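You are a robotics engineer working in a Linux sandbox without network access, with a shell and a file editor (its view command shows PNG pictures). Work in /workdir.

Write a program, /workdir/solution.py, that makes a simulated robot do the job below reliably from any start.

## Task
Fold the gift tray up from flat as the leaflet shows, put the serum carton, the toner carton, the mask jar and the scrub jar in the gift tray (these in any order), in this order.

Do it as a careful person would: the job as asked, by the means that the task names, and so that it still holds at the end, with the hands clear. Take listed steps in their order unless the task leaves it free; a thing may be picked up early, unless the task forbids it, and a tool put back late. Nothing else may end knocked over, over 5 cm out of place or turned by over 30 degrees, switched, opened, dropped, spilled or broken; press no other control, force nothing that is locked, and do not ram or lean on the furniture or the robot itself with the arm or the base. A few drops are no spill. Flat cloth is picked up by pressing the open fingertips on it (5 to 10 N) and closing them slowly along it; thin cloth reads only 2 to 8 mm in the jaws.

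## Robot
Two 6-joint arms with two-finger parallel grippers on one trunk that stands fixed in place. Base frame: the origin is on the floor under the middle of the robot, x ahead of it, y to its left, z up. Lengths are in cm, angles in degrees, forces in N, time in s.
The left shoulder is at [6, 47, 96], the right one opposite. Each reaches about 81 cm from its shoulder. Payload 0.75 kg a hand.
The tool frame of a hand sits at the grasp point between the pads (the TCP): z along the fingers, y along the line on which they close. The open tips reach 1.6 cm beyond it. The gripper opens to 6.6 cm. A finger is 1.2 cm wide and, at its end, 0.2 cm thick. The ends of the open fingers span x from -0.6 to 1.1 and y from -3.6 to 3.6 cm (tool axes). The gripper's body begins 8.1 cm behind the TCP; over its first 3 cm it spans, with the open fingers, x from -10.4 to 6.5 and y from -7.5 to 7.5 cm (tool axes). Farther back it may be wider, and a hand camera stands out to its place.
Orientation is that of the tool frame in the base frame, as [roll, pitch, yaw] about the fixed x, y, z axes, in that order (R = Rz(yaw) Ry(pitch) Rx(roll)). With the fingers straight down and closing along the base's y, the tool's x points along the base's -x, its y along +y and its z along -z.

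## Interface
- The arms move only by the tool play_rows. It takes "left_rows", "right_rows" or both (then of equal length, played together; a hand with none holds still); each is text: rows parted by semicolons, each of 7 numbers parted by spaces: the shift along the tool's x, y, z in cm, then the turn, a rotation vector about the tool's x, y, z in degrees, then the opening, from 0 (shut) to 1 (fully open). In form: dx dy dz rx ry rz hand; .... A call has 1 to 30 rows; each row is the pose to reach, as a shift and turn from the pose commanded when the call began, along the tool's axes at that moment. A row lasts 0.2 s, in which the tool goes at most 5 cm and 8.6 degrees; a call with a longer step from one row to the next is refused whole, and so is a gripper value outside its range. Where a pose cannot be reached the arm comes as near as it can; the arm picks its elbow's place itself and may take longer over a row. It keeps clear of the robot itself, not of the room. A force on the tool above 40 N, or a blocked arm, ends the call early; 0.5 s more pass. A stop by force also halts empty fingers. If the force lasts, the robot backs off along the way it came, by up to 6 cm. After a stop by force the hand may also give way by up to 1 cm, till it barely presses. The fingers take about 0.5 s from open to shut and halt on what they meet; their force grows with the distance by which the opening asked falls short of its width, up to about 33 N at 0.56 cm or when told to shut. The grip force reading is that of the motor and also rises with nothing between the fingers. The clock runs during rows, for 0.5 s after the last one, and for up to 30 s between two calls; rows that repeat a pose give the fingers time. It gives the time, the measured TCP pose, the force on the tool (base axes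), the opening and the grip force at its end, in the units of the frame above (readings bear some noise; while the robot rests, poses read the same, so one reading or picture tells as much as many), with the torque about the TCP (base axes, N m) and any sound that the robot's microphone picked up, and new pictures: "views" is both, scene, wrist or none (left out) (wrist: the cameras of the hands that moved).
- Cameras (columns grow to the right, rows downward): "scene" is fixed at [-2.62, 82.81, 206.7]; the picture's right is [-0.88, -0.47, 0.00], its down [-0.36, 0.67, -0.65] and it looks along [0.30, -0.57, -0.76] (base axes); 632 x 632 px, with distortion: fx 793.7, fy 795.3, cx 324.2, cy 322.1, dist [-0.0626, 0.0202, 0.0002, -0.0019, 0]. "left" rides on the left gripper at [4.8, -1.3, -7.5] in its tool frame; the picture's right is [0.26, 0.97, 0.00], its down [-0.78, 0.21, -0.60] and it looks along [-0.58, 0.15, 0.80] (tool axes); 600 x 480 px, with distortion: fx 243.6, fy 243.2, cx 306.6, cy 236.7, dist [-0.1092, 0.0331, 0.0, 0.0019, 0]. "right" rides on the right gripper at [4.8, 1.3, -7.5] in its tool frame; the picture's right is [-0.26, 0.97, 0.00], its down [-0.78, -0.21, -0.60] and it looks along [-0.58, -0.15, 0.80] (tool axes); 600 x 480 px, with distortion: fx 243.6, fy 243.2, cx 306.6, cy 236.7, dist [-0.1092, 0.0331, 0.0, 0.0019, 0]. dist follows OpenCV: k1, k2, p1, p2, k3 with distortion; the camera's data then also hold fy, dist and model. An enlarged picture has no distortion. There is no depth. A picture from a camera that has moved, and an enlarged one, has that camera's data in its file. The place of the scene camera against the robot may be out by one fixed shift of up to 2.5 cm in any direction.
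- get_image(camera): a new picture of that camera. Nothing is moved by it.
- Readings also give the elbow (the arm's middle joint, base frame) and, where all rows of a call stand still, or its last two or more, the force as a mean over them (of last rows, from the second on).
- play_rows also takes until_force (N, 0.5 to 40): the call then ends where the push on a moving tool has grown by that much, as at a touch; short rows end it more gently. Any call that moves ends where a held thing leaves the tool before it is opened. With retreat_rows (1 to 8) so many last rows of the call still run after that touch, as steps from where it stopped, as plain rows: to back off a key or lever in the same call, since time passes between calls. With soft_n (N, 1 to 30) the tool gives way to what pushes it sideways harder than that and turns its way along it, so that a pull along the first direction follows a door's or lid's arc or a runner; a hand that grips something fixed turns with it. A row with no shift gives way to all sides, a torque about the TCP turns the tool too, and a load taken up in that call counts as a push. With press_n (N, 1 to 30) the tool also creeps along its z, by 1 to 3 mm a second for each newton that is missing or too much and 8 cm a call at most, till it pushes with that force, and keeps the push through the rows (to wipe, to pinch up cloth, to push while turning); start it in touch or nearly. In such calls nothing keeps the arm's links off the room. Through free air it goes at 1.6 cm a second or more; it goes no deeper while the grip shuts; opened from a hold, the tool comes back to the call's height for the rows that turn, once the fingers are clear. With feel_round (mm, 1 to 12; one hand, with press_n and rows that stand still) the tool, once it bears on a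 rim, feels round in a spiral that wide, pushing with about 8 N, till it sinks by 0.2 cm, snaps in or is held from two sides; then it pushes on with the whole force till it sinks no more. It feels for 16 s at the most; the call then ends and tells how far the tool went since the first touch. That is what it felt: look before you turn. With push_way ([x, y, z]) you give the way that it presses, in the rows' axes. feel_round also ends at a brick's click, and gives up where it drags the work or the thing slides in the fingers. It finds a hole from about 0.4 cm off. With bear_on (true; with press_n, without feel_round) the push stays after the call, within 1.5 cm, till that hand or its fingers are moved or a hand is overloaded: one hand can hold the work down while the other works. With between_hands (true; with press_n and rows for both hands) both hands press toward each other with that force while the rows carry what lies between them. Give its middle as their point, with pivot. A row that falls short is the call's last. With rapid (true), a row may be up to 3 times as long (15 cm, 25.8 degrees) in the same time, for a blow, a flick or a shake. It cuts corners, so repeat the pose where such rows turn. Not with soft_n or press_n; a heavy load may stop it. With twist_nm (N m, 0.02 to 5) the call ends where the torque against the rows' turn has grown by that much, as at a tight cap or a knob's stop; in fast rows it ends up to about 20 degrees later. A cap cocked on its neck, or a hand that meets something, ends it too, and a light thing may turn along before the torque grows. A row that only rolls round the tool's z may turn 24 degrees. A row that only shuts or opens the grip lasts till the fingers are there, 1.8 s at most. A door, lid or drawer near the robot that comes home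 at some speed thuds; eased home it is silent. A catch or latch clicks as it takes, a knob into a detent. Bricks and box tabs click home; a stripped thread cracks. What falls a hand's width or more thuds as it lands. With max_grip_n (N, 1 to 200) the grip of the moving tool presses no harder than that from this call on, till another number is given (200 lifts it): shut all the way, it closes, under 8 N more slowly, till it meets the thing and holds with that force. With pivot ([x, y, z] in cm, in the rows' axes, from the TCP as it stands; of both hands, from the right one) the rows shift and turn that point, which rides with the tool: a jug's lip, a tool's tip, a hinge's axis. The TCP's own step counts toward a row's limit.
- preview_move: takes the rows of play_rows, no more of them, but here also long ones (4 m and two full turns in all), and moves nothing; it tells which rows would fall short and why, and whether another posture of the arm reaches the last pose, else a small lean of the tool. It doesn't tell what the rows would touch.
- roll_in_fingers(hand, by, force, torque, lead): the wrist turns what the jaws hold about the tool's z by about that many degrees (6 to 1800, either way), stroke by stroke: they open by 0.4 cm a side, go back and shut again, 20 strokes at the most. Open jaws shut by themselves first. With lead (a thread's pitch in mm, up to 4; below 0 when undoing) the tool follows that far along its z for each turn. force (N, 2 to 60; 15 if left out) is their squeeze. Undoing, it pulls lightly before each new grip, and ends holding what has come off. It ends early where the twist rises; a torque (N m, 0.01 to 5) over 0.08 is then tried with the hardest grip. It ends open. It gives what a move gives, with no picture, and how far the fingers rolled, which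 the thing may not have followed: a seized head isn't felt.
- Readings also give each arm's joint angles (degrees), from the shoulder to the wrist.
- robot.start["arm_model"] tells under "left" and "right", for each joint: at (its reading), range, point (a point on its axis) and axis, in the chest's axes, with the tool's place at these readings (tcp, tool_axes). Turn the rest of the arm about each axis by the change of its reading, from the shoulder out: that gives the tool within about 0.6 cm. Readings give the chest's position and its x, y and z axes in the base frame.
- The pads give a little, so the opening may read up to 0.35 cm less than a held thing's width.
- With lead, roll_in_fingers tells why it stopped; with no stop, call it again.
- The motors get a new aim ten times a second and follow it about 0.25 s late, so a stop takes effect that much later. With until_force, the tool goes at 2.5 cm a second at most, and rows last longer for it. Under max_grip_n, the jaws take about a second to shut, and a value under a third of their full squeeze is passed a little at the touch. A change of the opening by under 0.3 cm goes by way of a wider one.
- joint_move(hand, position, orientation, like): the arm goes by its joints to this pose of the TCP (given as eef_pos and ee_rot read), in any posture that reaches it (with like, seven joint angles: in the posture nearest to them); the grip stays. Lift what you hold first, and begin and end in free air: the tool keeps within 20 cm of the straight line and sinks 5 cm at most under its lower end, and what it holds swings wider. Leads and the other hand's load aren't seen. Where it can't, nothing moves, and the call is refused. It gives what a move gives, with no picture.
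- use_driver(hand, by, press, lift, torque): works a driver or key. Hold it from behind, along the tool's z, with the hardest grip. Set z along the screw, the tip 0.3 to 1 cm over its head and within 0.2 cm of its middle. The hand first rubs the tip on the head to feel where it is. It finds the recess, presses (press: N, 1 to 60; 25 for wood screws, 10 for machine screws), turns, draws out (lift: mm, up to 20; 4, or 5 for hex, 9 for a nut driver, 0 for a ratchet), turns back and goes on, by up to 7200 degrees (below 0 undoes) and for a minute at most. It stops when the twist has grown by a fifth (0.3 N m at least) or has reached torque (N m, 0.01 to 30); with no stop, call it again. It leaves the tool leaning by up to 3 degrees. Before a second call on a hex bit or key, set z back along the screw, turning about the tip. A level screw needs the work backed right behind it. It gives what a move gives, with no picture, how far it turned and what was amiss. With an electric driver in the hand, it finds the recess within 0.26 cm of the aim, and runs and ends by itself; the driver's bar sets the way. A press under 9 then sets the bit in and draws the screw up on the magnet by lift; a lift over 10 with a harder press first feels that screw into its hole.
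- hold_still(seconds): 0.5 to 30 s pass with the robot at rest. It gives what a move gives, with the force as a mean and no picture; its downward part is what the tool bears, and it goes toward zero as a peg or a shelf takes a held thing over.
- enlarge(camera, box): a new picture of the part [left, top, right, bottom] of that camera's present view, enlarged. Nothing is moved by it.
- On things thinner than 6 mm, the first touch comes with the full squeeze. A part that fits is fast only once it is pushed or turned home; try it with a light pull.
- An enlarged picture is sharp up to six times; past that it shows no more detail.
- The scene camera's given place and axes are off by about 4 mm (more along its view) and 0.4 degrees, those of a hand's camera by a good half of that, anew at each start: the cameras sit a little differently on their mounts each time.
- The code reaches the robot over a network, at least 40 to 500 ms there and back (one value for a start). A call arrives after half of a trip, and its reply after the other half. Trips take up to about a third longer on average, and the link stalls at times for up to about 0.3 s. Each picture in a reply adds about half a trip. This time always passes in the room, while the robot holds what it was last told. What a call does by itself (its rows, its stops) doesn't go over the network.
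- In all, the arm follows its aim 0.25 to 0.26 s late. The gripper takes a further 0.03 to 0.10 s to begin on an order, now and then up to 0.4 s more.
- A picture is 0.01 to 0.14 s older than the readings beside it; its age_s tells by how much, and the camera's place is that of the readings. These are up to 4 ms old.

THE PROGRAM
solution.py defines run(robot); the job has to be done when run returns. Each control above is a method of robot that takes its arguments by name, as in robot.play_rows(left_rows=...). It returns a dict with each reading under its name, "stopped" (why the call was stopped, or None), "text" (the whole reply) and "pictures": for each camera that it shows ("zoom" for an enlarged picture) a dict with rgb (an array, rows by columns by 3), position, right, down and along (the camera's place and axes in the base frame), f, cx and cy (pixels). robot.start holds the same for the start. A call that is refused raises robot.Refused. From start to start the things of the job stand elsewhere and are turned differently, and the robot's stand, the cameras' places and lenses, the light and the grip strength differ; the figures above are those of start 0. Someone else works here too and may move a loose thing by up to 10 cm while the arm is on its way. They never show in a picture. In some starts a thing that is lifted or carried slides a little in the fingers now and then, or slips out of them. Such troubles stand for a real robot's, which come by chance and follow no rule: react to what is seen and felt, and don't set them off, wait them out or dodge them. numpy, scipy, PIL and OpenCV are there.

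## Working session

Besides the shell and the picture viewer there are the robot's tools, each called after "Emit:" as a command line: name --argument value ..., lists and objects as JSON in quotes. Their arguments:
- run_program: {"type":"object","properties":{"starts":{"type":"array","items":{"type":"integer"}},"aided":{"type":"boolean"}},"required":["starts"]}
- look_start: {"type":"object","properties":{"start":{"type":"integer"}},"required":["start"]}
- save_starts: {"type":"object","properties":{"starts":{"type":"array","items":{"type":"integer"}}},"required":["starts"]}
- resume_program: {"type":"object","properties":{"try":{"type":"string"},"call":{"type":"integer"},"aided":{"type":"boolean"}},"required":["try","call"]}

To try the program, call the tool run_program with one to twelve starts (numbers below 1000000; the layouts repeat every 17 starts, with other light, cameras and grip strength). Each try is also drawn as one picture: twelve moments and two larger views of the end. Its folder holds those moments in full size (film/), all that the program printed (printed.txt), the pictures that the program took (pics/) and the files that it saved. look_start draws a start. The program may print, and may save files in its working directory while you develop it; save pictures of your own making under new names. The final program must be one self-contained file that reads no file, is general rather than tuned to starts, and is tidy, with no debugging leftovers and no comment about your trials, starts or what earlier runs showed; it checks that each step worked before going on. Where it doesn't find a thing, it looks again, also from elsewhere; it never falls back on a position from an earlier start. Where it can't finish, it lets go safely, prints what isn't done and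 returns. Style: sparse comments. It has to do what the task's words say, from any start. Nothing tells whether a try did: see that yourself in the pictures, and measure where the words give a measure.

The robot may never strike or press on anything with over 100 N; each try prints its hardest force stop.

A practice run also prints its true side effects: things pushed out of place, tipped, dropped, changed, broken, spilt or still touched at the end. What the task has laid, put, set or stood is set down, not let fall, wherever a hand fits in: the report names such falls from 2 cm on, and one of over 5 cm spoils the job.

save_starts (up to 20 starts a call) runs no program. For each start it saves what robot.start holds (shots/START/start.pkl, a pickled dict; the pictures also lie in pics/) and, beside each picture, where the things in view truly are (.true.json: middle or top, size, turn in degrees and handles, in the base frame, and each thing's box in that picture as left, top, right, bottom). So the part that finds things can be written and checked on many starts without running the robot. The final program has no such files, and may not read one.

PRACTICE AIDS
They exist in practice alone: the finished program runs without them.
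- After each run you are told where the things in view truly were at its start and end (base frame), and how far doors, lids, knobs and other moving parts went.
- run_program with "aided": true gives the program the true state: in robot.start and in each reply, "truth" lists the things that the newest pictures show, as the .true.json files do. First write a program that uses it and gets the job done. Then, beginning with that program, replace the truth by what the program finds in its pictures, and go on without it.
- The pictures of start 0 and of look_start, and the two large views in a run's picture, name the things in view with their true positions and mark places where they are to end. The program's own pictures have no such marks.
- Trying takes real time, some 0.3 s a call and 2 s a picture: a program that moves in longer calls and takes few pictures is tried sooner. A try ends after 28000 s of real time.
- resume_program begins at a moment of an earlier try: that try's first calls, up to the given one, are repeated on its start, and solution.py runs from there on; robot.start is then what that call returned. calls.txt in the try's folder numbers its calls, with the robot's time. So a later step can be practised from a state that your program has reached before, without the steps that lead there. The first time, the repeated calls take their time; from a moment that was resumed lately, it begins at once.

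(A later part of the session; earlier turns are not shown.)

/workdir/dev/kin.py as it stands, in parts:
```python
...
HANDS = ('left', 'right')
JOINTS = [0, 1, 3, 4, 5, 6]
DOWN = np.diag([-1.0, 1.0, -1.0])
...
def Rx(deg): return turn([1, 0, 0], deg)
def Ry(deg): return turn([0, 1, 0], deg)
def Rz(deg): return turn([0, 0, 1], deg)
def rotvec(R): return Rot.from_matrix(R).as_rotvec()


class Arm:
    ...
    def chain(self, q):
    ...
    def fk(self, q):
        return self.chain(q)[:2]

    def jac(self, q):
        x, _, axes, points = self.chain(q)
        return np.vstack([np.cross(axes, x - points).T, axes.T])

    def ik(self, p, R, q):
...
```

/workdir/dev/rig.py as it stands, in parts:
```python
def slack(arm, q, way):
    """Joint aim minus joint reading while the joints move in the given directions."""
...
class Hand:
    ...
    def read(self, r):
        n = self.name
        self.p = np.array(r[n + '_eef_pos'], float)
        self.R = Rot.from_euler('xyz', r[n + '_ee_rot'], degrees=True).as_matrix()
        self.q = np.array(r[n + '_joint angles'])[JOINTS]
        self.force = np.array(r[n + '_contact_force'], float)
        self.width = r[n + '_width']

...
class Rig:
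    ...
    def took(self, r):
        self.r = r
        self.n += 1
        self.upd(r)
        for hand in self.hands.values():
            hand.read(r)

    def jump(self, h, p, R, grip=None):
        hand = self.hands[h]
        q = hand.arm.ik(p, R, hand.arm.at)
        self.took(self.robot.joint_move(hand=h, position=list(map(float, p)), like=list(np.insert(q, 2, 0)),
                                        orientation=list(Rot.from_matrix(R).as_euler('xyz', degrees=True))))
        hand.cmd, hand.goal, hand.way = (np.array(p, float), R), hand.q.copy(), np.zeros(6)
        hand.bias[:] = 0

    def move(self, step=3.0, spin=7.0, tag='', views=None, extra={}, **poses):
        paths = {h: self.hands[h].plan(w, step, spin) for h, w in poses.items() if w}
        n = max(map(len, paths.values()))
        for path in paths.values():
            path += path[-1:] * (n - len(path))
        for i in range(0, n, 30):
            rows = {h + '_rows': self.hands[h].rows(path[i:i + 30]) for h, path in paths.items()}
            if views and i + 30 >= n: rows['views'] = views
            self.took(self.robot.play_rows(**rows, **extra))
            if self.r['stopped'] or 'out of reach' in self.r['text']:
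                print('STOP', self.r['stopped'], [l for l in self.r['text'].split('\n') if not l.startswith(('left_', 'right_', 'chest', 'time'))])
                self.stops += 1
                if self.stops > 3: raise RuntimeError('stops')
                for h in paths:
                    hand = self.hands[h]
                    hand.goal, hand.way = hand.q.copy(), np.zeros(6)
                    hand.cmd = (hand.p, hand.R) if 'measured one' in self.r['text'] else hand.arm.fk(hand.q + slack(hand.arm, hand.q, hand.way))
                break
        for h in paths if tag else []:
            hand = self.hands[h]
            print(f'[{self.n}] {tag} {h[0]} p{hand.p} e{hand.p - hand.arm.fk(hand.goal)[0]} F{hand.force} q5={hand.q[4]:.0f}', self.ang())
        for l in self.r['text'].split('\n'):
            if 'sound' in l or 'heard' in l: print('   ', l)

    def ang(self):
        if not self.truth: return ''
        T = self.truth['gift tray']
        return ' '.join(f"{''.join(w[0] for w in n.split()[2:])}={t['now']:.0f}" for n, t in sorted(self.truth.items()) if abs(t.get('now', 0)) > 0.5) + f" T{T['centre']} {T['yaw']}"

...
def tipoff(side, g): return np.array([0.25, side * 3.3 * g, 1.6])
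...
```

Emit:
run_program --starts '[2]' --aided true

```text
start 2: the program ran to its end; ended at 83 s after 45 calls; force stops 0; side effects: gift tray is still touched; picture: runs/023_start2/film.png
truly, at the start (base frame, cm): gift tray middle [50.0, 5.8, 74.9], turned -90.0 degrees; serum carton middle [64.5, 36.3, 76.5], turned -25.0 degrees; gift tray inside top [50.4, 5.8, 75.1], turned -90.0 degrees; toner carton middle [62.3, -28.4, 76.5], turned 155.0 degrees; mask jar middle [52.9, 42.6, 76.6], turned 169.0 degrees; scrub jar middle [38.5, -29.7, 76.8], turned 110.0 degrees; gift tray right front ear middle [40.4, -9.6, 74.9], turned to 0.0 degrees (shut 90.0, open 0.0); gift tray left front ear middle [40.4, 21.2, 74.9], turned to 0.0 degrees (shut 90.0, open 0.0); gift tray left outer wall middle [50.0, 20.9, 74.9], turned to 0.0 degrees (shut 90.0, open 0.0); gift tray left wall top middle [50.0, 23.8, 74.9], turned to -0.0 degrees (shut 90.0, open 0.0); gift tray right wall top middle [50.0, -12.2, 74.9], turned to -0.0 degrees (shut 90.0, open 0.0); gift tray right inner wall middle [50.0, -15.1, 74.9], turned to -0.0 degrees (shut 90.0, open 0.0); gift tray left inner wall middle [50.0, 26.7, 74.9], turned to -0.0 degrees (shut 90.0, open 0.0); gift tray right outer wall middle [50.0, -9.4, 74.9], turned to 0.0 degrees (shut 90.0, open 0.0); gift tray front wall middle [40.3, 5.8, 74.9], turned to -0.0 degrees (shut 90.0, open 0.0); blue work board middle [52.0, 5.8, 74.4], turned -90.0 degrees
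truly, at the end (base frame, cm): gift tray middle [51.0, 5.6, 74.9], turned -88.0 degrees; serum carton middle [64.6, 36.2, 76.5], turned -25.0 degrees; toner carton middle [62.4, -28.5, 76.5], turned 155.0 degrees; mask jar middle [52.9, 42.6, 76.6], turned 170.0 degrees; scrub jar middle [38.6, -29.8, 76.8], turned 110.0 degrees; gift tray right inner wall middle [51.8, -15.0, 77.0], turned to 0.3 degrees (shut 90.0, open 0.0); blue work board middle [52.1, 5.7, 74.4], turned -90.0 degrees; gift tray right wall top middle [51.7, -12.2, 76.3], turned to 0.1 degrees (shut 90.0, open 0.0); gift tray right outer wall middle [51.6, -9.4, 75.6], turned to 14.0 degrees (shut 90.0, open 0.0); gift tray front wall middle [41.3, 5.2, 74.9], turned to 0.0 degrees (shut 90.0, open 0.0); gift tray back wall middle [60.7, 6.0, 75.0], turned to 0.1 degrees (shut 90.0, open 0.0); gift tray left outer wall middle [50.4, 20.8, 75.0], turned to 0.1 degrees (shut 90.0, open 0.0); gift tray right front ear middle [42.0, -8.2, 77.9], turned to 68.2 degrees (shut 90.0, open 0.0); gift tray right back ear middle [61.2, -9.4, 75.0], turned to 0.0 degrees (shut 90.0, open 0.0); gift tray left wall top middle [50.3, 23.7, 75.0], turned to -0.0 degrees (shut 90.0, open 0.0); gift tray left front ear middle [40.8, 20.7, 75.0], turned to 0.8 degrees (shut 90.0, open 0.0)
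truly, parts that move: gift tray right front ear turns from 90 (shut) to 0 (open) degrees: 0 at the start, 0 to 138.5 on the way, 68.2 at the end; gift tray left front ear turns from 90 (shut) to 0 (open) degrees: 0 at the start, 0 to 0.8 on the way, 0.8 at the end; gift tray left outer wall turns from 90 (shut) to 0 (open) degrees: 0 at the start, 0 to 0.1 on the way, 0.1 at the end; gift tray left wall top turns from 90 (shut) to 0 (open) degrees: -0 at the start, -0 to -0 on the way, -0 at the end; gift tray right wall top turns from 90 (shut) to 0 (open) degrees: -0 at the start, -0.6 to 9.3 on the way, 0.1 at the end; gift tray right inner wall turns from 90 (shut) to 0 (open) degrees: -0 at the start, -0.3 to 8.2 on the way, 0.3 at the end; gift tray left inner wall turns from 90 (shut) to 0 (open) degrees: -0 at the start, -0 to -0 on the way, -0 at the end; gift tray right outer wall turns from 90 (shut) to 0 (open) degrees: 0 at the start, 0 to 40.6 on the way, 14 at the end
[4] hold l p[41.23 12.04 77.43] e[ 0.23 -0.47  1.88] F[-14.2  15.2  28.3] q5=34  T[50.0, 5.8, 75.0] -90.0
push [ -8.9 -18.9  -0.1] lfe=1 T[50.1, 5.7, 75.0] -90.0
20 [ -8.8 -18.6   1.6] lfe=1 rfe=14 T[50.2, 5.7, 75.0] -89.0
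free [ -9.2 -20.5   1.2] lfe=1 rfe=1 T[50.3, 5.7, 75.0] -89.0
push [ -9.  -18.9  -0.1] lfe=1 rfe=1 T[50.4, 5.7, 75.0] -89.0
40 [ -8.6 -16.6   4.2] lfe=1 rfe=50 T[50.5, 5.8, 75.0] -88.0
free [ -9.2 -20.5   2.5] lfe=1 rfe=22 T[50.6, 5.8, 75.0] -88.0
60 [ -9.2 -14.8   2.8] lfe=1 rfe=54 T[50.6, 5.8, 75.0] -88.0
 [ -9.3 -19.4   0.9] lfe=1 rfe=25 T[50.6, 5.8, 75.0] -88.0
75 [ -9.2 -13.7   2.8] lfe=1 rfe=69 T[50.7, 5.8, 75.0] -88.0
 [ -9.1 -19.5   0.9] lfe=1 rfe=32 T[50.7, 5.8, 75.0] -88.0
90 [ -9.1 -13.    2.6] lfe=1 rfe=84 T[50.7, 5.7, 75.0] -88.0
 [ -9.1 -19.6   0.9] lfe=1 rfe=40 T[50.7, 5.7, 75.0] -88.0
105 [ -9.  -12.2   2.8] lfe=1 rfe=104 T[50.8, 5.7, 75.0] -88.0
 [ -9.3 -19.4   0.9] lfe=1 rfe=50 T[50.8, 5.7, 75.0] -88.0
120 [ -9.  -11.1   2.8] lfe=1 rfe=124 T[50.8, 5.7, 75.0] -88.0
 [ -9.2 -19.3   0.9] lfe=1 rfe=62 T[50.8, 5.7, 75.0] -88.0
135 [-9.1 -9.8  3. ] lfe=1 rfe=138 T[50.8, 5.7, 75.0] -88.0
 [ -9.1 -19.4   0.8] lfe=1 rfe=70 T[50.8, 5.7, 75.0] -88.0
[30] hold l p[50.9  10.16 77.52] e[ 0.34 -0.25  1.97] F[-13.   10.7  22.1] q5=45 lfe=1 rfe=68 T[50.8, 5.7, 74.9] -88.0
push [  0.2 -23.1  -0.1] lfe=1 rfe=68 T[50.8, 5.7, 74.9] -88.0
15 [  0.1 -21.8   2.6] lfe=1 rfe=68 riw=1 rwt=1 T[50.9, 5.7, 74.9] -88.0
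free [ -0.  -25.4   1.4] lfe=1 rfe=68 riw=1 rwt=1 T[50.9, 5.7, 74.9] -88.0
push [  0.3 -23.1  -0. ] lfe=1 rfe=68 riw=1 rwt=1 T[50.9, 5.7, 74.9] -88.0
30 [  0.3 -21.7   4.9] lfe=1 rfe=68 riw=8 row=20 rwt=9 T[50.9, 5.7, 74.9] -88.0
free [ -0.  -25.6   2.9] lfe=1 rfe=68 row=3 rwt=-1 T[50.9, 5.7, 74.9] -88.0
push [  0.2 -23.1  -0.1] lfe=1 rfe=68 row=3 rwt=-1 T[51.0, 5.6, 74.9] -88.0
50 [  0.2 -19.5   7.7] lfe=1 rfe=68 riw=8 row=40 rwt=9 T[51.0, 5.6, 74.9] -88.0
free [ -0.1 -25.6   4.5] lfe=1 rfe=68 row=14 T[51.0, 5.6, 74.9] -88.0
```

```bash
cd /workdir; cat >> dev/rig.py <<'EOF'


def drop(R): return 0.7 * abs(R[2, 0]) + 0.1 * abs(R[2, 1])
def tip(P, R, side=0, g=0): return (np.array(P, float) + [0, 0, drop(R)] - R @ tipoff(side, g), R, g)
def tipof(H, side=0): return H.p + H.R @ tipoff(side, H.width / 6.6) - [0, 0, drop(H.R)]
EOF
cat > dev/e10.py <<'EOF'
def run(robot):
    g=Rig(robot)
    def frame():
        T=g.truth['gift tray']; return np.array([*T['centre'][:2],74.8]),Rz(T['yaw']+90)
    c,Y=frame()
    W=lambda u,v,z: c+Y@np.array([u,v,z])
    loc=lambda P: (Y.T@(P-c)).round(1)
    L,Rr=g.hands['left'],g.hands['right']
    RH=Y@Rx(-40)@Rz(-90)@DOWN
    g.jump('left',W(0,10,14),RH); g.jump('right',W(-9,-14,14),Y@Rx(20)@Rz(90)@DOWN)
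    g.move(left=[tip(W(1,-5,2.5),RH)]); g.move(left=[tip(W(1,-5,-0.7),RH)],step=0.6,tag='hold')
    print(loc(tipof(L)))
    for tau,od,lean in [(8,2.5,20),(15,2.5,20),(4,2.5,20),(8,1.5,20),(8,3.5,20),(8,2.5,10),(8,2.5,35),(25,2.5,20)]:
        c,Y=frame()
        R=Y@Rx(lean)@Ry(-tau)@Rz(90)@DOWN
        def mv(pts,**k): g.move(right=[tip(W(u,-9,z),R,1,1) for u,z in pts],**k)
        mv([(-11.3,2)]); mv([(-11.3,-0.4)],step=0.8); a0=g.ang()
        mv([(-11.3,2),(-13.3,2)]); mv([(-13.3,-0.4)],step=0.8); z0=tipof(Rr,1)[2]-74.8
        mv([(-13.3,z0-0.2),(-12.15+od,z0-0.2)],step=1); p1=loc(tipof(Rr,1)); f=Rr.force
        mv([(-12.15+od,z0+1.0)],step=0.4)
        print(tau,od,lean,a0.split('T')[0],round(z0,2),p1,f,loc(tipof(Rr,1)),g.ang())
        mv([(-13.5,1.2)])
EOF
./mk dev/kin.py dev/rig.py dev/e10.py
```

```text
(no output)
```

Emit:
run_program --starts '[2]' --aided true

```text
start 2: the program ran to its end; ended at 77 s after 60 calls; force stops 0; side effects: gift tray is still touched; picture: runs/024_start2/film.png
truly, at the start (base frame, cm): gift tray middle [50.0, 5.8, 74.9], turned -90.0 degrees; serum carton middle [64.5, 36.3, 76.5], turned -25.0 degrees; gift tray inside top [50.4, 5.8, 75.1], turned -90.0 degrees; toner carton middle [62.3, -28.4, 76.5], turned 155.0 degrees; mask jar middle [52.9, 42.6, 76.6], turned 169.0 degrees; scrub jar middle [38.5, -29.7, 76.8], turned 110.0 degrees; gift tray right front ear middle [40.4, -9.6, 74.9], turned to 0.0 degrees (shut 90.0, open 0.0); gift tray left front ear middle [40.4, 21.2, 74.9], turned to 0.0 degrees (shut 90.0, open 0.0); gift tray left outer wall middle [50.0, 20.9, 74.9], turned to 0.0 degrees (shut 90.0, open 0.0); gift tray left wall top middle [50.0, 23.8, 74.9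], turned to -0.0 degrees (shut 90.0, open 0.0); gift tray right wall top middle [50.0, -12.2, 74.9], turned to -0.0 degrees (shut 90.0, open 0.0); gift tray right inner wall middle [50.0, -15.1, 74.9], turned to -0.0 degrees (shut 90.0, open 0.0); gift tray left inner wall middle [50.0, 26.7, 74.9], turned to -0.0 degrees (shut 90.0, open 0.0); gift tray right outer wall middle [50.0, -9.4, 74.9], turned to 0.0 degrees (shut 90.0, open 0.0); gift tray front wall middle [40.3, 5.8, 74.9], turned to -0.0 degrees (shut 90.0, open 0.0); blue work board middle [52.0, 5.8, 74.4], turned -90.0 degrees
truly, at the end (base frame, cm): gift tray middle [53.0, 6.3, 74.9], turned -89.0 degrees; serum carton middle [64.6, 36.3, 76.5], turned -25.0 degrees; gift tray inside top [53.4, 6.4, 75.1], turned -89.0 degrees; toner carton middle [62.3, -28.4, 76.5], turned 155.0 degrees; mask jar middle [52.9, 42.6, 76.6], turned 169.0 degrees; scrub jar middle [38.5, -29.7, 76.8], turned 110.0 degrees; blue work board middle [52.0, 5.8, 74.4], turned -90.0 degrees; gift tray right front ear middle [43.7, -9.2, 75.0], turned to 0.2 degrees (shut 90.0, open 0.0); gift tray front wall middle [43.3, 6.2, 74.9], turned to -0.0 degrees (shut 90.0, open 0.0); gift tray right outer wall middle [53.2, -8.8, 75.0], turned to 0.2 degrees (shut 90.0, open 0.0); gift tray back wall middle [62.7, 6.5, 75.0], turned to 0.1 degrees (shut 90.0, open 0.0); gift tray right wall top middle [53.3, -11.7, 75.0], turned to -0.0 degrees (shut 90.0, open 0.0); gift tray right back ear middle [62.8, -8.9, 75.0], turned to 0.1 degrees (shut 90.0, open 0.0); gift tray right inner wall middle [53.3, -14.5, 75.0], turned to -0.0 degrees (shut 90.0, open 0.0); gift tray left outer wall middle [52.8, 21.5, 75.0], turned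 to 0.0 degrees (shut 90.0, open 0.0); gift tray left front ear middle [43.2, 21.6, 75.0], turned to 0.1 degrees (shut 90.0, open 0.0)
truly, parts that move: gift tray right front ear turns from 90 (shut) to 0 (open) degrees: 0 at the start, 0 to 0.2 on the way, 0.2 at the end; gift tray left front ear turns from 90 (shut) to 0 (open) degrees: 0 at the start, 0 to 0.1 on the way, 0.1 at the end; gift tray left outer wall turns from 90 (shut) to 0 (open) degrees: 0 at the start, 0 to 0.2 on the way, 0 at the end; gift tray left wall top turns from 90 (shut) to 0 (open) degrees: -0 at the start, -0 to -0 on the way, -0 at the end; gift tray right wall top turns from 90 (shut) to 0 (open) degrees: -0 at the start, -0 to -0 on the way, -0 at the end; gift tray right inner wall turns from 90 (shut) to 0 (open) degrees: -0 at the start, -0 to -0 on the way, -0 at the end; gift tray left inner wall turns from 90 (shut) to 0 (open) degrees: -0 at the start, -0 to -0 on the way, -0 at the end; gift tray right outer wall turns from 90 (shut) to 0 (open) degrees: 0 at the start, 0 to 0.2 on the way, 0.2 at the end
[4] hold l p[51.11  1.11 77.58] e[ 0.11 -0.53  1.64] F[-9.9  9.8 13.7] q5=47  T[50.0, 5.8, 74.9] -90.0
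[ 1.1 -5.6  0.9]
8 2.5 20   0.04 [-11.9  -8.2   0.1] [-16.3 -10.7  11. ] [-11.6  -8.3   0.3] fw=2 T[50.5, 5.7, 74.9] -90.0
15 2.5 20   0.11 [-11.8  -8.1   0.1] [-18.7 -14.8  14.7] [-11.7  -8.    0.3] fw=2 T[50.9, 5.8, 74.9] -90.0
4 2.5 20   0.04 [-11.8  -8.3   0.1] [-19.2 -13.6  12.7] [-11.6  -8.3   0.3] fw=2 T[51.3, 5.8, 74.9] -89.0
8 1.5 20   0.06 [-12.2  -8.5   0.1] [-14.  -12.   12.2] [-12.1  -8.5   0.4] fw=3 T[51.3, 5.8, 74.9] -89.0
8 3.5 20   0.08 [-11.3  -7.9   0.1] [-19.9 -13.9  16.1] [-11.1  -7.8   0.1]  T[52.5, 6.2, 74.9] -90.0
8 2.5 10   -0.05 [-12.1  -8.2  -0. ] [-18.2 -15.8  13.3] [-12.1  -8.2   0.2] fw=2 T[52.6, 6.3, 74.9] -90.0
8 2.5 35   0.08 [-11.7  -8.2   0.1] [-17.8 -14.1  13.3] [-11.6  -8.1   0.2] fw=1 T[52.7, 6.3, 74.9] -90.0
25 2.5 20   0.1 [-12.   -7.6   0.1] [-16.6 -10.6  10.8] [-12.   -7.9   0.3]  T[53.0, 6.3, 74.9] -89.0
```

```bash
cd /workdir; python - <<'EOF'
s=open('dev/rig.py').read()
s=s.replace("""            self.took(self.robot.play_rows(**rows, **extra))
""","""            self.took(self.robot.play_rows(**rows, **extra))
            for h in paths:
                hand = self.hands[h]
                LOG.append(dict(h=h, goal=hand.goal, cmd=hand.arm.ik(*hand.cmd, hand.goal), q=hand.q, F=hand.force, T=self.r[h + '_torque'], way=hand.way, J=hand.arm.jac(hand.q), mid=slack(hand.arm, hand.q, 0 * hand.way), stop=self.r['stopped']))
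            pickle.dump(LOG, open('log.pkl', 'wb'))
""")
s="LOG = []\n"+s
open('dev/rig.py','w').write(s)
s=open('dev/e10.py').read()
s=s.replace("mv([(-12.15+od,z0+1.0)],step=0.4)","mv([(-12.15+od,z0+2.0)],step=0.4)")
s=s.replace("[(8,2.5,20),(15,2.5,20),(4,2.5,20),(8,1.5,20),(8,3.5,20),(8,2.5,10),(8,2.5,35),(25,2.5,20)]","[(8,1.5,20),(15,1.5,20),(4,1.5,20),(8,1.0,20),(8,2.5,20),(8,1.5,35),(25,1.5,20)]")
open('dev/e10.py','w').write(s)
EOF
./mk dev/kin.py dev/rig.py dev/e10.py
```

```text
(no output)
```

Emit:
run_program --starts '[2]' --aided true

```text
start 2: the program ran to its end; ended at 70 s after 53 calls; force stops 0; side effects: gift tray is still touched; picture: runs/025_start2/film.png
truly, at the start (base frame, cm): gift tray middle [50.0, 5.8, 74.9], turned -90.0 degrees; serum carton middle [64.5, 36.3, 76.5], turned -25.0 degrees; gift tray inside top [50.4, 5.8, 75.1], turned -90.0 degrees; toner carton middle [62.3, -28.4, 76.5], turned 155.0 degrees; mask jar middle [52.9, 42.6, 76.6], turned 169.0 degrees; scrub jar middle [38.5, -29.7, 76.8], turned 110.0 degrees; gift tray right front ear middle [40.4, -9.6, 74.9], turned to 0.0 degrees (shut 90.0, open 0.0); gift tray left front ear middle [40.4, 21.2, 74.9], turned to 0.0 degrees (shut 90.0, open 0.0); gift tray left outer wall middle [50.0, 20.9, 74.9], turned to 0.0 degrees (shut 90.0, open 0.0); gift tray left wall top middle [50.0, 23.8, 74.9], turned to -0.0 degrees (shut 90.0, open 0.0); gift tray right wall top middle [50.0, -12.2, 74.9], turned to -0.0 degrees (shut 90.0, open 0.0); gift tray right inner wall middle [50.0, -15.1, 74.9], turned to -0.0 degrees (shut 90.0, open 0.0); gift tray left inner wall middle [50.0, 26.7, 74.9], turned to -0.0 degrees (shut 90.0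, open 0.0); gift tray right outer wall middle [50.0, -9.4, 74.9], turned to 0.0 degrees (shut 90.0, open 0.0); gift tray front wall middle [40.3, 5.8, 74.9], turned to -0.0 degrees (shut 90.0, open 0.0); blue work board middle [52.0, 5.8, 74.4], turned -90.0 degrees
truly, at the end (base frame, cm): gift tray middle [51.2, 5.8, 74.9], turned -89.0 degrees; serum carton middle [64.6, 36.3, 76.5], turned -25.0 degrees; gift tray inside top [51.6, 5.8, 75.1], turned -89.0 degrees; toner carton middle [62.3, -28.4, 76.5], turned 155.0 degrees; mask jar middle [52.9, 42.6, 76.6], turned 170.0 degrees; scrub jar middle [38.5, -29.7, 76.8], turned 110.0 degrees; blue work board middle [52.0, 5.8, 74.4], turned -90.0 degrees; gift tray right front ear middle [41.9, -9.8, 75.0], turned to 0.1 degrees (shut 90.0, open 0.0); gift tray right outer wall middle [51.5, -9.3, 75.0], turned to 0.1 degrees (shut 90.0, open 0.0); gift tray front wall middle [41.5, 5.7, 75.0], turned to 0.3 degrees (shut 90.0, open 0.0); gift tray back wall middle [60.9, 6.0, 75.0], turned to 0.1 degrees (shut 90.0, open 0.0); gift tray right wall top middle [51.5, -12.2, 75.0], turned to -0.0 degrees (shut 90.0, open 0.0); gift tray right back ear middle [61.0, -9.4, 75.0], turned to 0.1 degrees (shut 90.0, open 0.0); gift tray right inner wall middle [51.5, -15.0, 75.0], turned to -0.0 degrees (shut 90.0, open 0.0); gift tray left outer wall middle [50.9, 21.0, 75.0], turned to 0.0 degrees (shut 90.0, open 0.0); gift tray left front ear middle [41.4, 21.1, 75.0], turned to 0.1 degrees (shut 90.0, open 0.0)
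truly, parts that move: gift tray right front ear turns from 90 (shut) to 0 (open) degrees: 0 at the start, 0 to 0.1 on the way, 0.1 at the end; gift tray left front ear turns from 90 (shut) to 0 (open) degrees: 0 at the start, 0 to 0.1 on the way, 0.1 at the end; gift tray left outer wall turns from 90 (shut) to 0 (open) degrees: 0 at the start, 0 to 0.2 on the way, 0 at the end; gift tray left wall top turns from 90 (shut) to 0 (open) degrees: -0 at the start, -0 to -0 on the way, -0 at the end; gift tray right wall top turns from 90 (shut) to 0 (open) degrees: -0 at the start, -0 to -0 on the way, -0 at the end; gift tray right inner wall turns from 90 (shut) to 0 (open) degrees: -0 at the start, -0 to -0 on the way, -0 at the end; gift tray left inner wall turns from 90 (shut) to 0 (open) degrees: -0 at the start, -0 to -0 on the way, -0 at the end; gift tray right outer wall turns from 90 (shut) to 0 (open) degrees: 0 at the start, 0 to 0.1 on the way, 0.1 at the end
[4] hold l p[51.15  1.11 77.59] e[ 0.15 -0.53  1.65] F[-10.1   9.7  13.6] q5=47  T[50.0, 5.8, 74.9] -90.0
[ 1.2 -5.6  1. ]
8 1.5 20   0.03 [-12.1  -8.4   0.1] [-13.2 -10.6  10.1] [-10.6  -9.2   1.9] fw=1 T[50.1, 5.7, 74.9] -90.0
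15 1.5 20   0.06 [-12.1  -8.4   0.1] [-13.8 -12.4  12.3] [-10.4  -9.1   1.9] fw=1 T[50.4, 5.7, 74.9] -90.0
4 1.5 20   0.04 [-12.1  -8.6   0.1] [-13.6 -12.3  10.7] [-10.5  -9.1   1.9] fw=1 T[50.4, 5.7, 74.9] -89.0
8 1.0 20   0.08 [-12.2  -8.4   0.1] [-9.5 -7.3  5.8] [-11.1  -9.1   1.9] fw=1 T[50.4, 5.7, 74.9] -89.0
8 2.5 20   0.05 [-11.9  -8.2   0.1] [-17.9 -14.3  13.6] [-9.5 -9.2  1.9] fw=1 T[51.0, 5.8, 74.9] -89.0
8 1.5 35   0.05 [-11.9  -8.4   0.1] [-13.1 -10.3  10.7] [-10.6  -9.2   1.8] fw=1 T[51.0, 5.8, 74.9] -89.0
25 1.5 20   0.08 [-12.2  -8.1   0.1] [-13.4  -9.4   9.6] [-10.3  -9.2   2.1]  T[51.2, 5.8, 74.9] -89.0
```

```bash
cd /workdir; ls runs/025_start2; cat > /tmp/reg.py <<'EOF'
import pickle,numpy as np,sys
np.set_printoptions(precision=2,suppress=True,linewidth=200)
L=[]
for f in sys.argv[1:]: L+=pickle.load(open(f,'rb'))
L=[l for l in L if not l['stop']]
D=np.array([l['cmd']-l['q'] for l in L]); M=np.array([l['mid'] for l in L])
tau=np.array([-(l['J'][:3].T@l['F']/100+l['J'][3:].T@np.array(l['T'])) for l in L])
for j in range(6):
    A=np.c_[D[:,j]-M[:,j],np.ones(len(L))]
    k,res,*_=np.linalg.lstsq(A,tau[:,j],rcond=None)
    print(j,'Nm/deg',k,'Nm/rad',k[0]*57.3,'rms',np.std(A@k-tau[:,j]),'range',tau[:,j].min(),tau[:,j].max())
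for l,t in list(zip(L,tau))[:14]: print(l['h'][0],l['cmd']-l['q']-l['mid'],t,l['way'])
EOF
python /tmp/reg.py runs/025_start2/log.pkl
```

```text
calls.txt
film
film.png
log.pkl
pics
printed.txt
solution.py
0 Nm/deg [ 1.22 -0.06] Nm/rad 70.01804257170143 rms 0.38255640280584285 range -2.8679734011536735 0.9489264497869508
1 Nm/deg [2.   0.72] Nm/rad 114.32670476901568 rms 1.1746123229069798 range -2.4539038027544913 5.9014102835635756
2 Nm/deg [ 2.44 -0.54] Nm/rad 139.61093185682793 rms 0.969505114462501 range -4.349156102937665 2.1981701002559673
3 Nm/deg [ 0.13 -0.03] Nm/rad 7.361789222490709 rms 0.19151492984199833 range -0.6532924711709431 0.3277717386911132
4 Nm/deg [1.55 0.06] Nm/rad 88.82560722547807 rms 1.199941287504755 range -4.174175553345252 1.372939729213471
5 Nm/deg [0.06 0.  ] Nm/rad 3.4888965449660176 rms 0.05203021243783101 range -0.16205029565888346 0.12718072446531153
l [-0.03  0.7  -0.28  0.18 -0.13 -0.32] [-0.82 -0.6  -2.28  0.33 -1.72  0.02] [ 1.  1. -1. -1. -1.  1.]
l [ 0.07  2.13  0.06 -0.3  -0.83 -0.73] [-0.33  5.9   0.58 -0.39 -2.11 -0.04] [ 1.  1. -1.  1. -1. -1.]
r [-0.02  0.36 -0.01 -0.11 -0.37  0.18] [ 0.25 -0.41 -2.04  0.15 -1.24  0.02] [ 1.  1. -1. -1. -1.  1.]
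r [ 0.08  1.52  0.12  0.01 -0.12 -0.33] [ 0.48  4.58  0.53 -0.08 -1.03 -0.02] [ 1.    1.   -0.14  1.   -1.   -1.  ]
r [-0.05 -0.68  0.4   0.09  0.12 -0.08] [ 0.25 -0.18  2.08  0.01  1.31  0.05] [ 1. -1.  1. -1. -1.  1.]
r [-0.04  1.45  0.08  0.38 -1.13 -0.76] [-0.48  4.23 -0.04 -0.17 -1.35  0.01] [ 1.    1.    0.77  1.   -1.   -1.  ]
r [-1.52  1.34 -1.07 -0.61 -0.66 -0.21] [-2.14  2.2  -3.23 -0.48 -2.95 -0.09] [-1.  1. -1.  1.  1. -1.]
r [-0.02 -0.92 -0.35 -0.02 -0.14  0.18] [-0.34 -1.94 -1.06  0.07 -0.17  0.07] [-1. -1. -1. -1.  1.  1.]
r [ 0.34 -0.75  0.66 -0.15 -0.28  0.74] [0.09 0.02 2.06 0.01 1.25 0.07] [ 1. -1.  1. -1. -1.  1.]
r [ 0.44 -0.99  0.75 -0.39 -0.56  0.37] [ 0.39 -0.75  1.58  0.11  1.04  0.07] [ 1. -1.  1. -1. -1.  1.]
r [ 0.34  1.6   0.48 -0.28 -1.27  0.34] [-0.08  5.83  0.36 -0.05 -1.27  0.07] [ 1.    1.    0.71  1.   -1.   -1.  ]
r [ 0.13 -0.86  1.01  0.14 -0.74  0.16] [-0.09 -0.78  1.35  0.04  0.87  0.05] [ 1. -1.  1. -1. -1.  1.]
r [ 0.13  1.35  0.35 -0.28 -0.73  0.28] [-0.19  4.38  0.65 -0.11 -0.65 -0.01] [ 1.    1.    0.73 -1.   -1.    1.  ]
r [-1.6   1.31 -0.72 -1.08 -0.89  0.66] [-1.88  3.1  -3.28 -0.42 -2.8  -0.  ] [-1.  1. -1.  1.  1. -1.]
```

```bash
cd /workdir; cat > dev/rig.py <<'EOF'
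LOG = []
STIFF = np.array([70, 265, 227, 10, 37, 10.0])


def slack(arm, q, way):
    """Joint aim minus joint reading while the joints move in the given directions."""
    x, _, axes, points = arm.chain(q)
    g = np.einsum('ij,ij->i', np.cross(x - points, [0, 0, -1]), axes) / 50
    gw = np.cross(points[4] - points[1], [0, 0, -1]) @ axes[1] / 50
    load = 0.35 * g[1] + 0.65 * gw
    middle = np.array([0, 0.1 - 1.28 * load, -0.5, 0.04 - 1.2 * g[3], -1.2 * g[4], 0])
    half = np.array([0.22, 0.75 * load, 0.42, 0.12, 0.1, 0.22])
    return middle + half * way


def tipoff(side, g): return np.array([0.25, side * 3.3 * g, 1.6])
def drop(R): return 0.7 * abs(R[2, 0]) + 0.1 * abs(R[2, 1])


class Way:
    """A waypoint: the TCP's pose, the opening, and a push that the fingertip is to exert."""

    def __init__(self, p, R, grip, push=(0, 0, 0), arm=(0, 0, 0), rows=1):
        self.p, self.R, self.grip, self.rows = np.array(p, float), R, grip, rows
        self.wrench = np.r_[push, np.cross(arm, push)] / 100


def tip(P, R, side=0, g=0, push=(0, 0, 0), rows=1):
    off = R @ tipoff(side, g)
    return Way(np.array(P, float) + [0, 0, drop(R)] - off, R, g, push, off, rows)


def tipof(H, side=0): return H.p + H.R @ tipoff(side, H.width / 6.6) - [0, 0, drop(H.R)]


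class Hand:
    def __init__(self, name, start):
        self.name = name
        self.arm = Arm(start['arm_model'][name], np.array(start['chest position']))
        self.grip = min(1.0, start[name + '_width'] / 6.6)
        self.read(start)
        self.rest()

    def rest(self, cmd=None):
        self.goal, self.way, self.wrench = self.q.copy(), np.zeros(6), np.zeros(6)
        self.cmd = cmd or self.arm.fk(self.q + slack(self.arm, self.q, self.way))

    def read(self, r):
        n = self.name
        self.p = np.array(r[n + '_eef_pos'], float)
        self.R = Rot.from_euler('xyz', r[n + '_ee_rot'], degrees=True).as_matrix()
        self.q = np.array(r[n + '_joint angles'])[JOINTS]
        self.force = np.array(r[n + '_contact_force'], float)
        self.width = r[n + '_width']

    def plan(self, ways, step, spin):
        p, R = self.arm.fk(self.goal)
        q, grip, wrench, out = self.goal, self.grip, self.wrench, []
        for w in ways:
            d = rotvec(R.T @ w.R)
            n = int(np.ceil(max(np.linalg.norm(w.p - p) / step, np.degrees(np.linalg.norm(d)) / spin, w.rows,
                                np.linalg.norm((w.wrench - wrench)[:3]) / 0.05)))
            for f in np.arange(1, n + 1) / n:
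                q = self.arm.ik(p + (w.p - p) * f, R @ Rot.from_rotvec(d * f).as_matrix(), q)
                if q is None or (q < self.arm.range[:, 0] + 2).any() or (q > self.arm.range[:, 1] - 2).any():
                    raise RuntimeError(f'the {self.name} hand cannot reach {np.round(w.p, 1)} {q}')
                out.append((q, grip + (w.grip - grip) * f, wrench + (w.wrench - wrench) * f))
            p, R, grip, wrench = w.p, w.R, w.grip, w.wrench
        return out

    def rows(self, path):
        p0, R0 = self.cmd
        rows = []
        for q, self.grip, self.wrench in path:
            self.way = np.clip(self.way + (q - self.goal) / 0.08, -1, 1)
            self.goal = q
            aim = q + slack(self.arm, q, self.way) + np.degrees(self.arm.jac(q).T @ self.wrench / STIFF)
            p, R = self.cmd = self.arm.fk(aim)
            self.aim = aim
            rows.append(' '.join('%.3f' % x for x in [*(R0.T @ (p - p0)), *np.degrees(rotvec(R0.T @ R)), self.grip]))
        return ';'.join(rows)


class Rig:
    def __init__(self, robot):
        self.robot = robot
        self.r = robot.start
        self.hands = {h: Hand(h, robot.start) for h in HANDS}
        self.n = self.stops = 0
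        self.truth = {}
        self.upd(self.r)
        self.sc = robot.start['pictures'].get('scene')

    def upd(self, r):
        for t in r.get('truth') or []: self.truth[t['name']] = t

    def took(self, r):
        self.r = r
        self.n += 1
        self.upd(r)
        for hand in self.hands.values():
            hand.read(r)

    def jump(self, h, p, R):
        hand = self.hands[h]
        q = hand.arm.ik(p, R, hand.arm.at)
        self.took(self.robot.joint_move(hand=h, position=list(map(float, p)), like=list(np.insert(q, 2, 0)),
                                        orientation=list(Rot.from_matrix(R).as_euler('xyz', degrees=True))))
        hand.rest((np.array(p, float), R))

    def move(self, step=3.0, spin=7.0, tag='', views=None, extra={}, **ways):
        paths = {h: self.hands[h].plan(w, step, spin) for h, w in ways.items() if w}
        n = max(map(len, paths.values()))
        for path in paths.values():
            path += path[-1:] * (n - len(path))
        for i in range(0, n, 30):
            rows = {h + '_rows': self.hands[h].rows(path[i:i + 30]) for h, path in paths.items()}
            if views and i + 30 >= n: rows['views'] = views
            self.took(self.robot.play_rows(**rows, **extra))
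            for h in paths:
                hand = self.hands[h]
                LOG.append(dict(h=h, goal=hand.goal, cmd=hand.aim, q=hand.q, F=hand.force, T=self.r[h + '_torque'], way=hand.way, J=hand.arm.jac(hand.q), mid=slack(hand.arm, hand.q, 0 * hand.way), stop=self.r['stopped'], w=hand.wrench))
            pickle.dump(LOG, open('log.pkl', 'wb'))
            if self.r['stopped'] or 'out of reach' in self.r['text']:
                print('STOP', self.r['stopped'], [l for l in self.r['text'].split('\n') if not l.startswith(('left_', 'right_', 'chest', 'time', 'left joints', 'right joints'))])
                self.stops += 1
                if self.stops > 3: raise RuntimeError('stops')
                for h in paths:
                    hand = self.hands[h]
                    hand.rest((hand.p, hand.R) if 'measured one' in self.r['text'] else None)
                break
        for h in paths if tag else []:
            hand = self.hands[h]
            print(f'[{self.n}] {tag} {h[0]} p{hand.p} e{hand.p - hand.arm.fk(hand.goal)[0]} F{hand.force} q5={hand.q[4]:.0f}', self.ang())
        for l in self.r['text'].split('\n'):
            if 'sound' in l or 'heard' in l: print('   ', l)

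    def ang(self):
        if not self.truth: return ''
        T = self.truth['gift tray']
        return ' '.join(f"{''.join(w[0] for w in n.split()[2:])}={t['now']:.0f}" for n, t in sorted(self.truth.items()) if abs(t.get('now', 0)) > 1.5) + f" T{T['centre']} {T['yaw']}"

    def zoom(self, P, half=8):
        c = self.sc
        d = np.array(P, float) - c['position']; z = d @ c['along']
        u = c['cx'] + c['f'] * (d @ c['right']) / z; v = c['cy'] + c['f'] * (d @ c['down']) / z; r = c['f'] * half / z
        r = self.robot.enlarge(camera='scene', box=[int(max(0, u - r)), int(max(0, v - r)), int(min(631, u + r)), int(min(631, v + r))])
        self.n += 1; self.upd(r)
        return r

    def pic(self, cam):
        r = self.robot.get_image(camera=cam); self.n += 1; self.upd(r)
        return r
EOF
cat > dev/e10.py <<'EOF'
def run(robot):
    g=Rig(robot)
    def frame():
        T=g.truth['gift tray']; return np.array([*T['centre'][:2],74.8]),Rz(T['yaw']+90)
    c,Y=frame()
    W=lambda u,v,z: c+Y@np.array([u,v,z])
    loc=lambda P: (Y.T@(P-c)).round(1)
    L,Rr=g.hands['left'],g.hands['right']
    RH=Y@Rx(-40)@Rz(-90)@DOWN
    g.jump('left',W(0,10,14),RH); g.jump('right',W(-9,-14,14),Y@Rx(20)@Rz(90)@DOWN)
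    g.move(left=[tip(W(1,-6,2.5),RH)]); g.move(left=[tip(W(1,-6,0.3),RH,push=(0,0,-5))],step=0.6,tag='hold')
    P=tipof(L); print(loc(P))
    for F in (12,18,24):
        g.move(left=[tip(P,RH,push=(-F/8,0,-F))],tag=f'hold{F}')
    for tau,F,lean in [(8,8,20),(8,12,20),(8,16,20),(4,12,20),(15,12,20)]:
        c,Y=frame()
        R=Y@Rx(lean)@Ry(-tau)@Rz(90)@DOWN
        def mv(pts,**k): g.move(right=[tip(W(u,-9,z),R,1,1,push=(fu,0,fz)) for u,z,fu,fz in pts],**k)
        mv([(-13.1,2,0,0)]); mv([(-13.1,-0.2,0,-3)],step=0.8); z0=tipof(Rr,1)[2]-74.8
        mv([(-12.15,z0,3,-3),(-12.15,z0,F,-3)],step=1); print(tau,F,lean,round(z0,2),loc(tipof(Rr,1)),Rr.force,g.ang())
        for a in (4,8,14,22,32):
            b=np.radians(a)
            mv([(-7.15-5*np.cos(b),z0+5*np.sin(b),F*np.cos(b/2),2)],step=0.4)
            print('   ',a,loc(tipof(Rr,1)),Rr.force,g.ang())
            if a>5 and g.truth['gift tray front wall']['now']<2: break
        mv([(-13.5,1.2,0,0)]); print(g.ang())
        if g.truth['gift tray front wall']['now']>5: break
EOF
./mk dev/kin.py dev/rig.py dev/e10.py
```

```text
(no output)
```

Emit:
run_program --starts '[2]' --aided true

```text
start 2: the program ran to its end; ended at 43 s after 37 calls; force stops 0; side effects: gift tray is still touched; picture: runs/026_start2/film.png
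truly, at the start (base frame, cm): gift tray middle [50.0, 5.8, 74.9], turned -90.0 degrees; serum carton middle [64.5, 36.3, 76.5], turned -25.0 degrees; gift tray inside top [50.4, 5.8, 75.1], turned -90.0 degrees; toner carton middle [62.3, -28.4, 76.5], turned 155.0 degrees; mask jar middle [52.9, 42.6, 76.6], turned 169.0 degrees; scrub jar middle [38.5, -29.7, 76.8], turned 110.0 degrees; gift tray right front ear middle [40.4, -9.6, 74.9], turned to 0.0 degrees (shut 90.0, open 0.0); gift tray left front ear middle [40.4, 21.2, 74.9], turned to 0.0 degrees (shut 90.0, open 0.0); gift tray left outer wall middle [50.0, 20.9, 74.9], turned to 0.0 degrees (shut 90.0, open 0.0); gift tray left wall top middle [50.0, 23.8, 74.9], turned to -0.0 degrees (shut 90.0, open 0.0); gift tray right wall top middle [50.0, -12.2, 74.9], turned to -0.0 degrees (shut 90.0, open 0.0); gift tray right inner wall middle [50.0, -15.1, 74.9], turned to -0.0 degrees (shut 90.0, open 0.0); gift tray left inner wall middle [50.0, 26.7, 74.9], turned to -0.0 degrees (shut 90.0, open 0.0); gift tray right outer wall middle [50.0, -9.4, 74.9], turned to 0.0 degrees (shut 90.0, open 0.0); gift tray front wall middle [40.3, 5.8, 74.9], turned to -0.0 degrees (shut 90.0, open 0.0); blue work board middle [52.0, 5.8, 74.4], turned -90.0 degrees
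truly, at the end (base frame, cm): gift tray middle [51.1, 6.7, 74.9], turned -85.0 degrees; serum carton middle [64.5, 36.3, 76.5], turned -25.0 degrees; gift tray inside top [51.5, 6.8, 75.1], turned -85.0 degrees; toner carton middle [62.3, -28.4, 76.5], turned 155.0 degrees; mask jar middle [52.9, 42.7, 76.6], turned 169.0 degrees; scrub jar middle [38.5, -29.6, 76.8], turned 110.0 degrees; blue work board middle [52.0, 5.8, 74.4], turned -90.0 degrees; gift tray right front ear middle [42.8, -9.4, 75.0], turned to 0.1 degrees (shut 90.0, open 0.0); gift tray front wall middle [41.4, 5.9, 75.0], turned to 0.2 degrees (shut 90.0, open 0.0); gift tray right outer wall middle [52.4, -8.4, 75.0], turned to 0.2 degrees (shut 90.0, open 0.0); gift tray back wall middle [60.8, 7.5, 75.0], turned to 0.3 degrees (shut 90.0, open 0.0); gift tray right wall top middle [52.6, -11.2, 75.0], turned to -0.0 degrees (shut 90.0, open 0.0); gift tray right back ear middle [61.9, -7.8, 75.0], turned to 0.2 degrees (shut 90.0, open 0.0); gift tray right inner wall middle [52.8, -14.1, 75.0], turned to -0.0 degrees (shut 90.0, open 0.0); gift tray left outer wall middle [49.9, 21.8, 75.0], turned to 0.3 degrees (shut 90.0, open 0.0); gift tray left front ear middle [40.3, 21.3, 75.0], turned to 0.3 degrees (shut 90.0, open 0.0)
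truly, parts that move: gift tray right front ear turns from 90 (shut) to 0 (open) degrees: 0 at the start, 0 to 0.1 on the way, 0.1 at the end; gift tray left front ear turns from 90 (shut) to 0 (open) degrees: 0 at the start, 0 to 0.3 on the way, 0.3 at the end; gift tray left outer wall turns from 90 (shut) to 0 (open) degrees: 0 at the start, 0 to 0.5 on the way, 0.3 at the end; gift tray left wall top turns from 90 (shut) to 0 (open) degrees: -0 at the start, -0 to -0 on the way, -0 at the end; gift tray right wall top turns from 90 (shut) to 0 (open) degrees: -0 at the start, -0 to -0 on the way, -0 at the end; gift tray right inner wall turns from 90 (shut) to 0 (open) degrees: -0 at the start, -0 to -0 on the way, -0 at the end; gift tray left inner wall turns from 90 (shut) to 0 (open) degrees: -0 at the start, -0 to -0 on the way, -0 at the end; gift tray right outer wall turns from 90 (shut) to 0 (open) degrees: 0 at the start, 0 to 0.2 on the way, 0.2 at the end
[4] hold l p[50.84  0.62 77.53] e[-0.16 -0.02  0.59] F[-11.5  10.7  15.9] q5=48  T[50.0, 5.8, 74.9] -90.0
[ 0.8 -6.   0.9]
[5] hold12 l p[50.62  0.72 77.52] e[-0.23  0.08 -0.  ] F[  9.9 -10.    8.6] q5=47  T[50.0, 5.8, 74.9] -90.0
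[6] hold18 l p[50.41  0.84 77.45] e[-0.44  0.2  -0.07] F[ 2.6 -6.1 15.3] q5=48  T[50.0, 5.8, 74.9] -90.0
[7] hold24 l p[50.27  0.94 77.38] e[-0.58  0.3  -0.14] F[ 12.1 -13.5  19.8] q5=48  T[50.0, 5.8, 74.9] -90.0
8 8 20 0.06 [-12.1  -9.2   0.1] [-17.   -6.5  13. ]  T[50.0, 5.8, 74.9] -90.0
    4 [-12.2  -9.2   0.1] [-13.9  -4.5  -3.4]  T[50.0, 5.8, 74.9] -90.0
    8 [-12.2  -9.1   0.1] [-13.2  -2.7  -5.9]  T[50.0, 5.8, 74.9] -90.0
 T[50.0, 5.8, 74.9] -90.0
8 12 20 0.07 [-12.1  -9.2   0.1] [-25.5  -8.6  13.2]  T[50.0, 5.9, 74.9] -90.0
    4 [-11.9  -9.1   0.1] [-16.9  -1.7  -3. ]  T[50.2, 6.0, 74.9] -89.0
    8 [-11.8  -9.1   0.2] [-18.3  -3.3  -4.9]  T[50.2, 6.1, 74.9] -89.0
 T[50.2, 6.1, 74.9] -89.0
8 16 20 0.07 [-11.9  -9.2   0.1] [-28.3  -8.7  15.9]  T[50.4, 6.2, 74.9] -89.0
    4 [-11.   -9.4   0.3] [-19.5  -1.2  -1.9]  T[50.9, 6.5, 74.9] -86.0
    8 [-10.8  -9.4   0.5] [-16.2   3.1  -5. ] fw=2 T[51.0, 6.6, 74.9] -86.0
 T[51.0, 6.6, 74.9] -86.0
4 12 20 0.05 [-12.1  -9.3   0. ] [-26.3  -6.7  12.3]  T[51.0, 6.6, 74.9] -86.0
    4 [-12.1  -9.3   0.1] [-25.8 -11.6  -2.6]  T[51.0, 6.6, 74.9] -86.0
    8 [-12.   -9.3   0.2] [-21.5  -8.2  -3.1]  T[51.1, 6.7, 74.9] -85.0
 T[51.1, 6.7, 74.9] -85.0
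15 12 20 0.08 [-12.2  -9.2   0.1] [-24.8  -7.5  14.2]  T[51.1, 6.7, 74.9] -85.0
    4 [-12.2  -9.2   0.1] [-18.2  -2.2  -3.1]  T[51.1, 6.7, 74.9] -85.0
    8 [-12.2  -9.2   0.2] [-19.3  -2.6  -5.5]  T[51.1, 6.7, 74.9] -85.0
 T[51.1, 6.7, 74.9] -85.0
```

```bash
cd /workdir; python - <<'EOF'
s=open('dev/e10.py').read()
a=s.index("    for F in (12,18,24)")
s=s[:a]+'''    g.move(left=[tip(P,RH,push=(-2,0,-26))],tag=f'hold')
    for tau,F,lean in [(8,6,20),(8,11,20),(3,11,20),(16,11,20)]:
        c,Y=frame()
        R=Y@Rx(lean)@Ry(-tau)@Rz(90)@DOWN
        def mv(pts,**k): g.move(right=[tip(W(u,-8,z),R,1,1,push=(fu,0,fz)) for u,z,fu,fz in pts],**k)
        mv([(-13.1,2,0,0)]); mv([(-13.1,-0.2,0,-3)],step=0.8); z0=tipof(Rr,1)[2]-74.8
        mv([(-12.15,z0,3,-3),(-12.15,z0,F,-3)],step=1); print(tau,F,lean,round(z0,2),loc(tipof(Rr,1)),Rr.force,g.ang())
        for z in np.arange(0.6,4,0.25):
            b=np.arcsin(max(0,z-0.8)/5)
            mv([(-7.15-5*np.cos(b),z0+z,F,2)],step=0.4)
            a=g.truth['gift tray front wall']['now']; h=tipof(Rr,1)[2]-74.8
            print(f' {z:.1f}:{h:.2f},{a},{Rr.force[2]:.0f}',end='')
            if h>0.6 and a<2: break
        mv([(-13.5,1.2,0,0)]); print(g.ang())
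        if g.truth['gift tray front wall']['now']>5: break
'''
open('dev/e10.py','w').write(s)
EOF
./mk dev/kin.py dev/rig.py dev/e10.py
```

```text
(no output)
```

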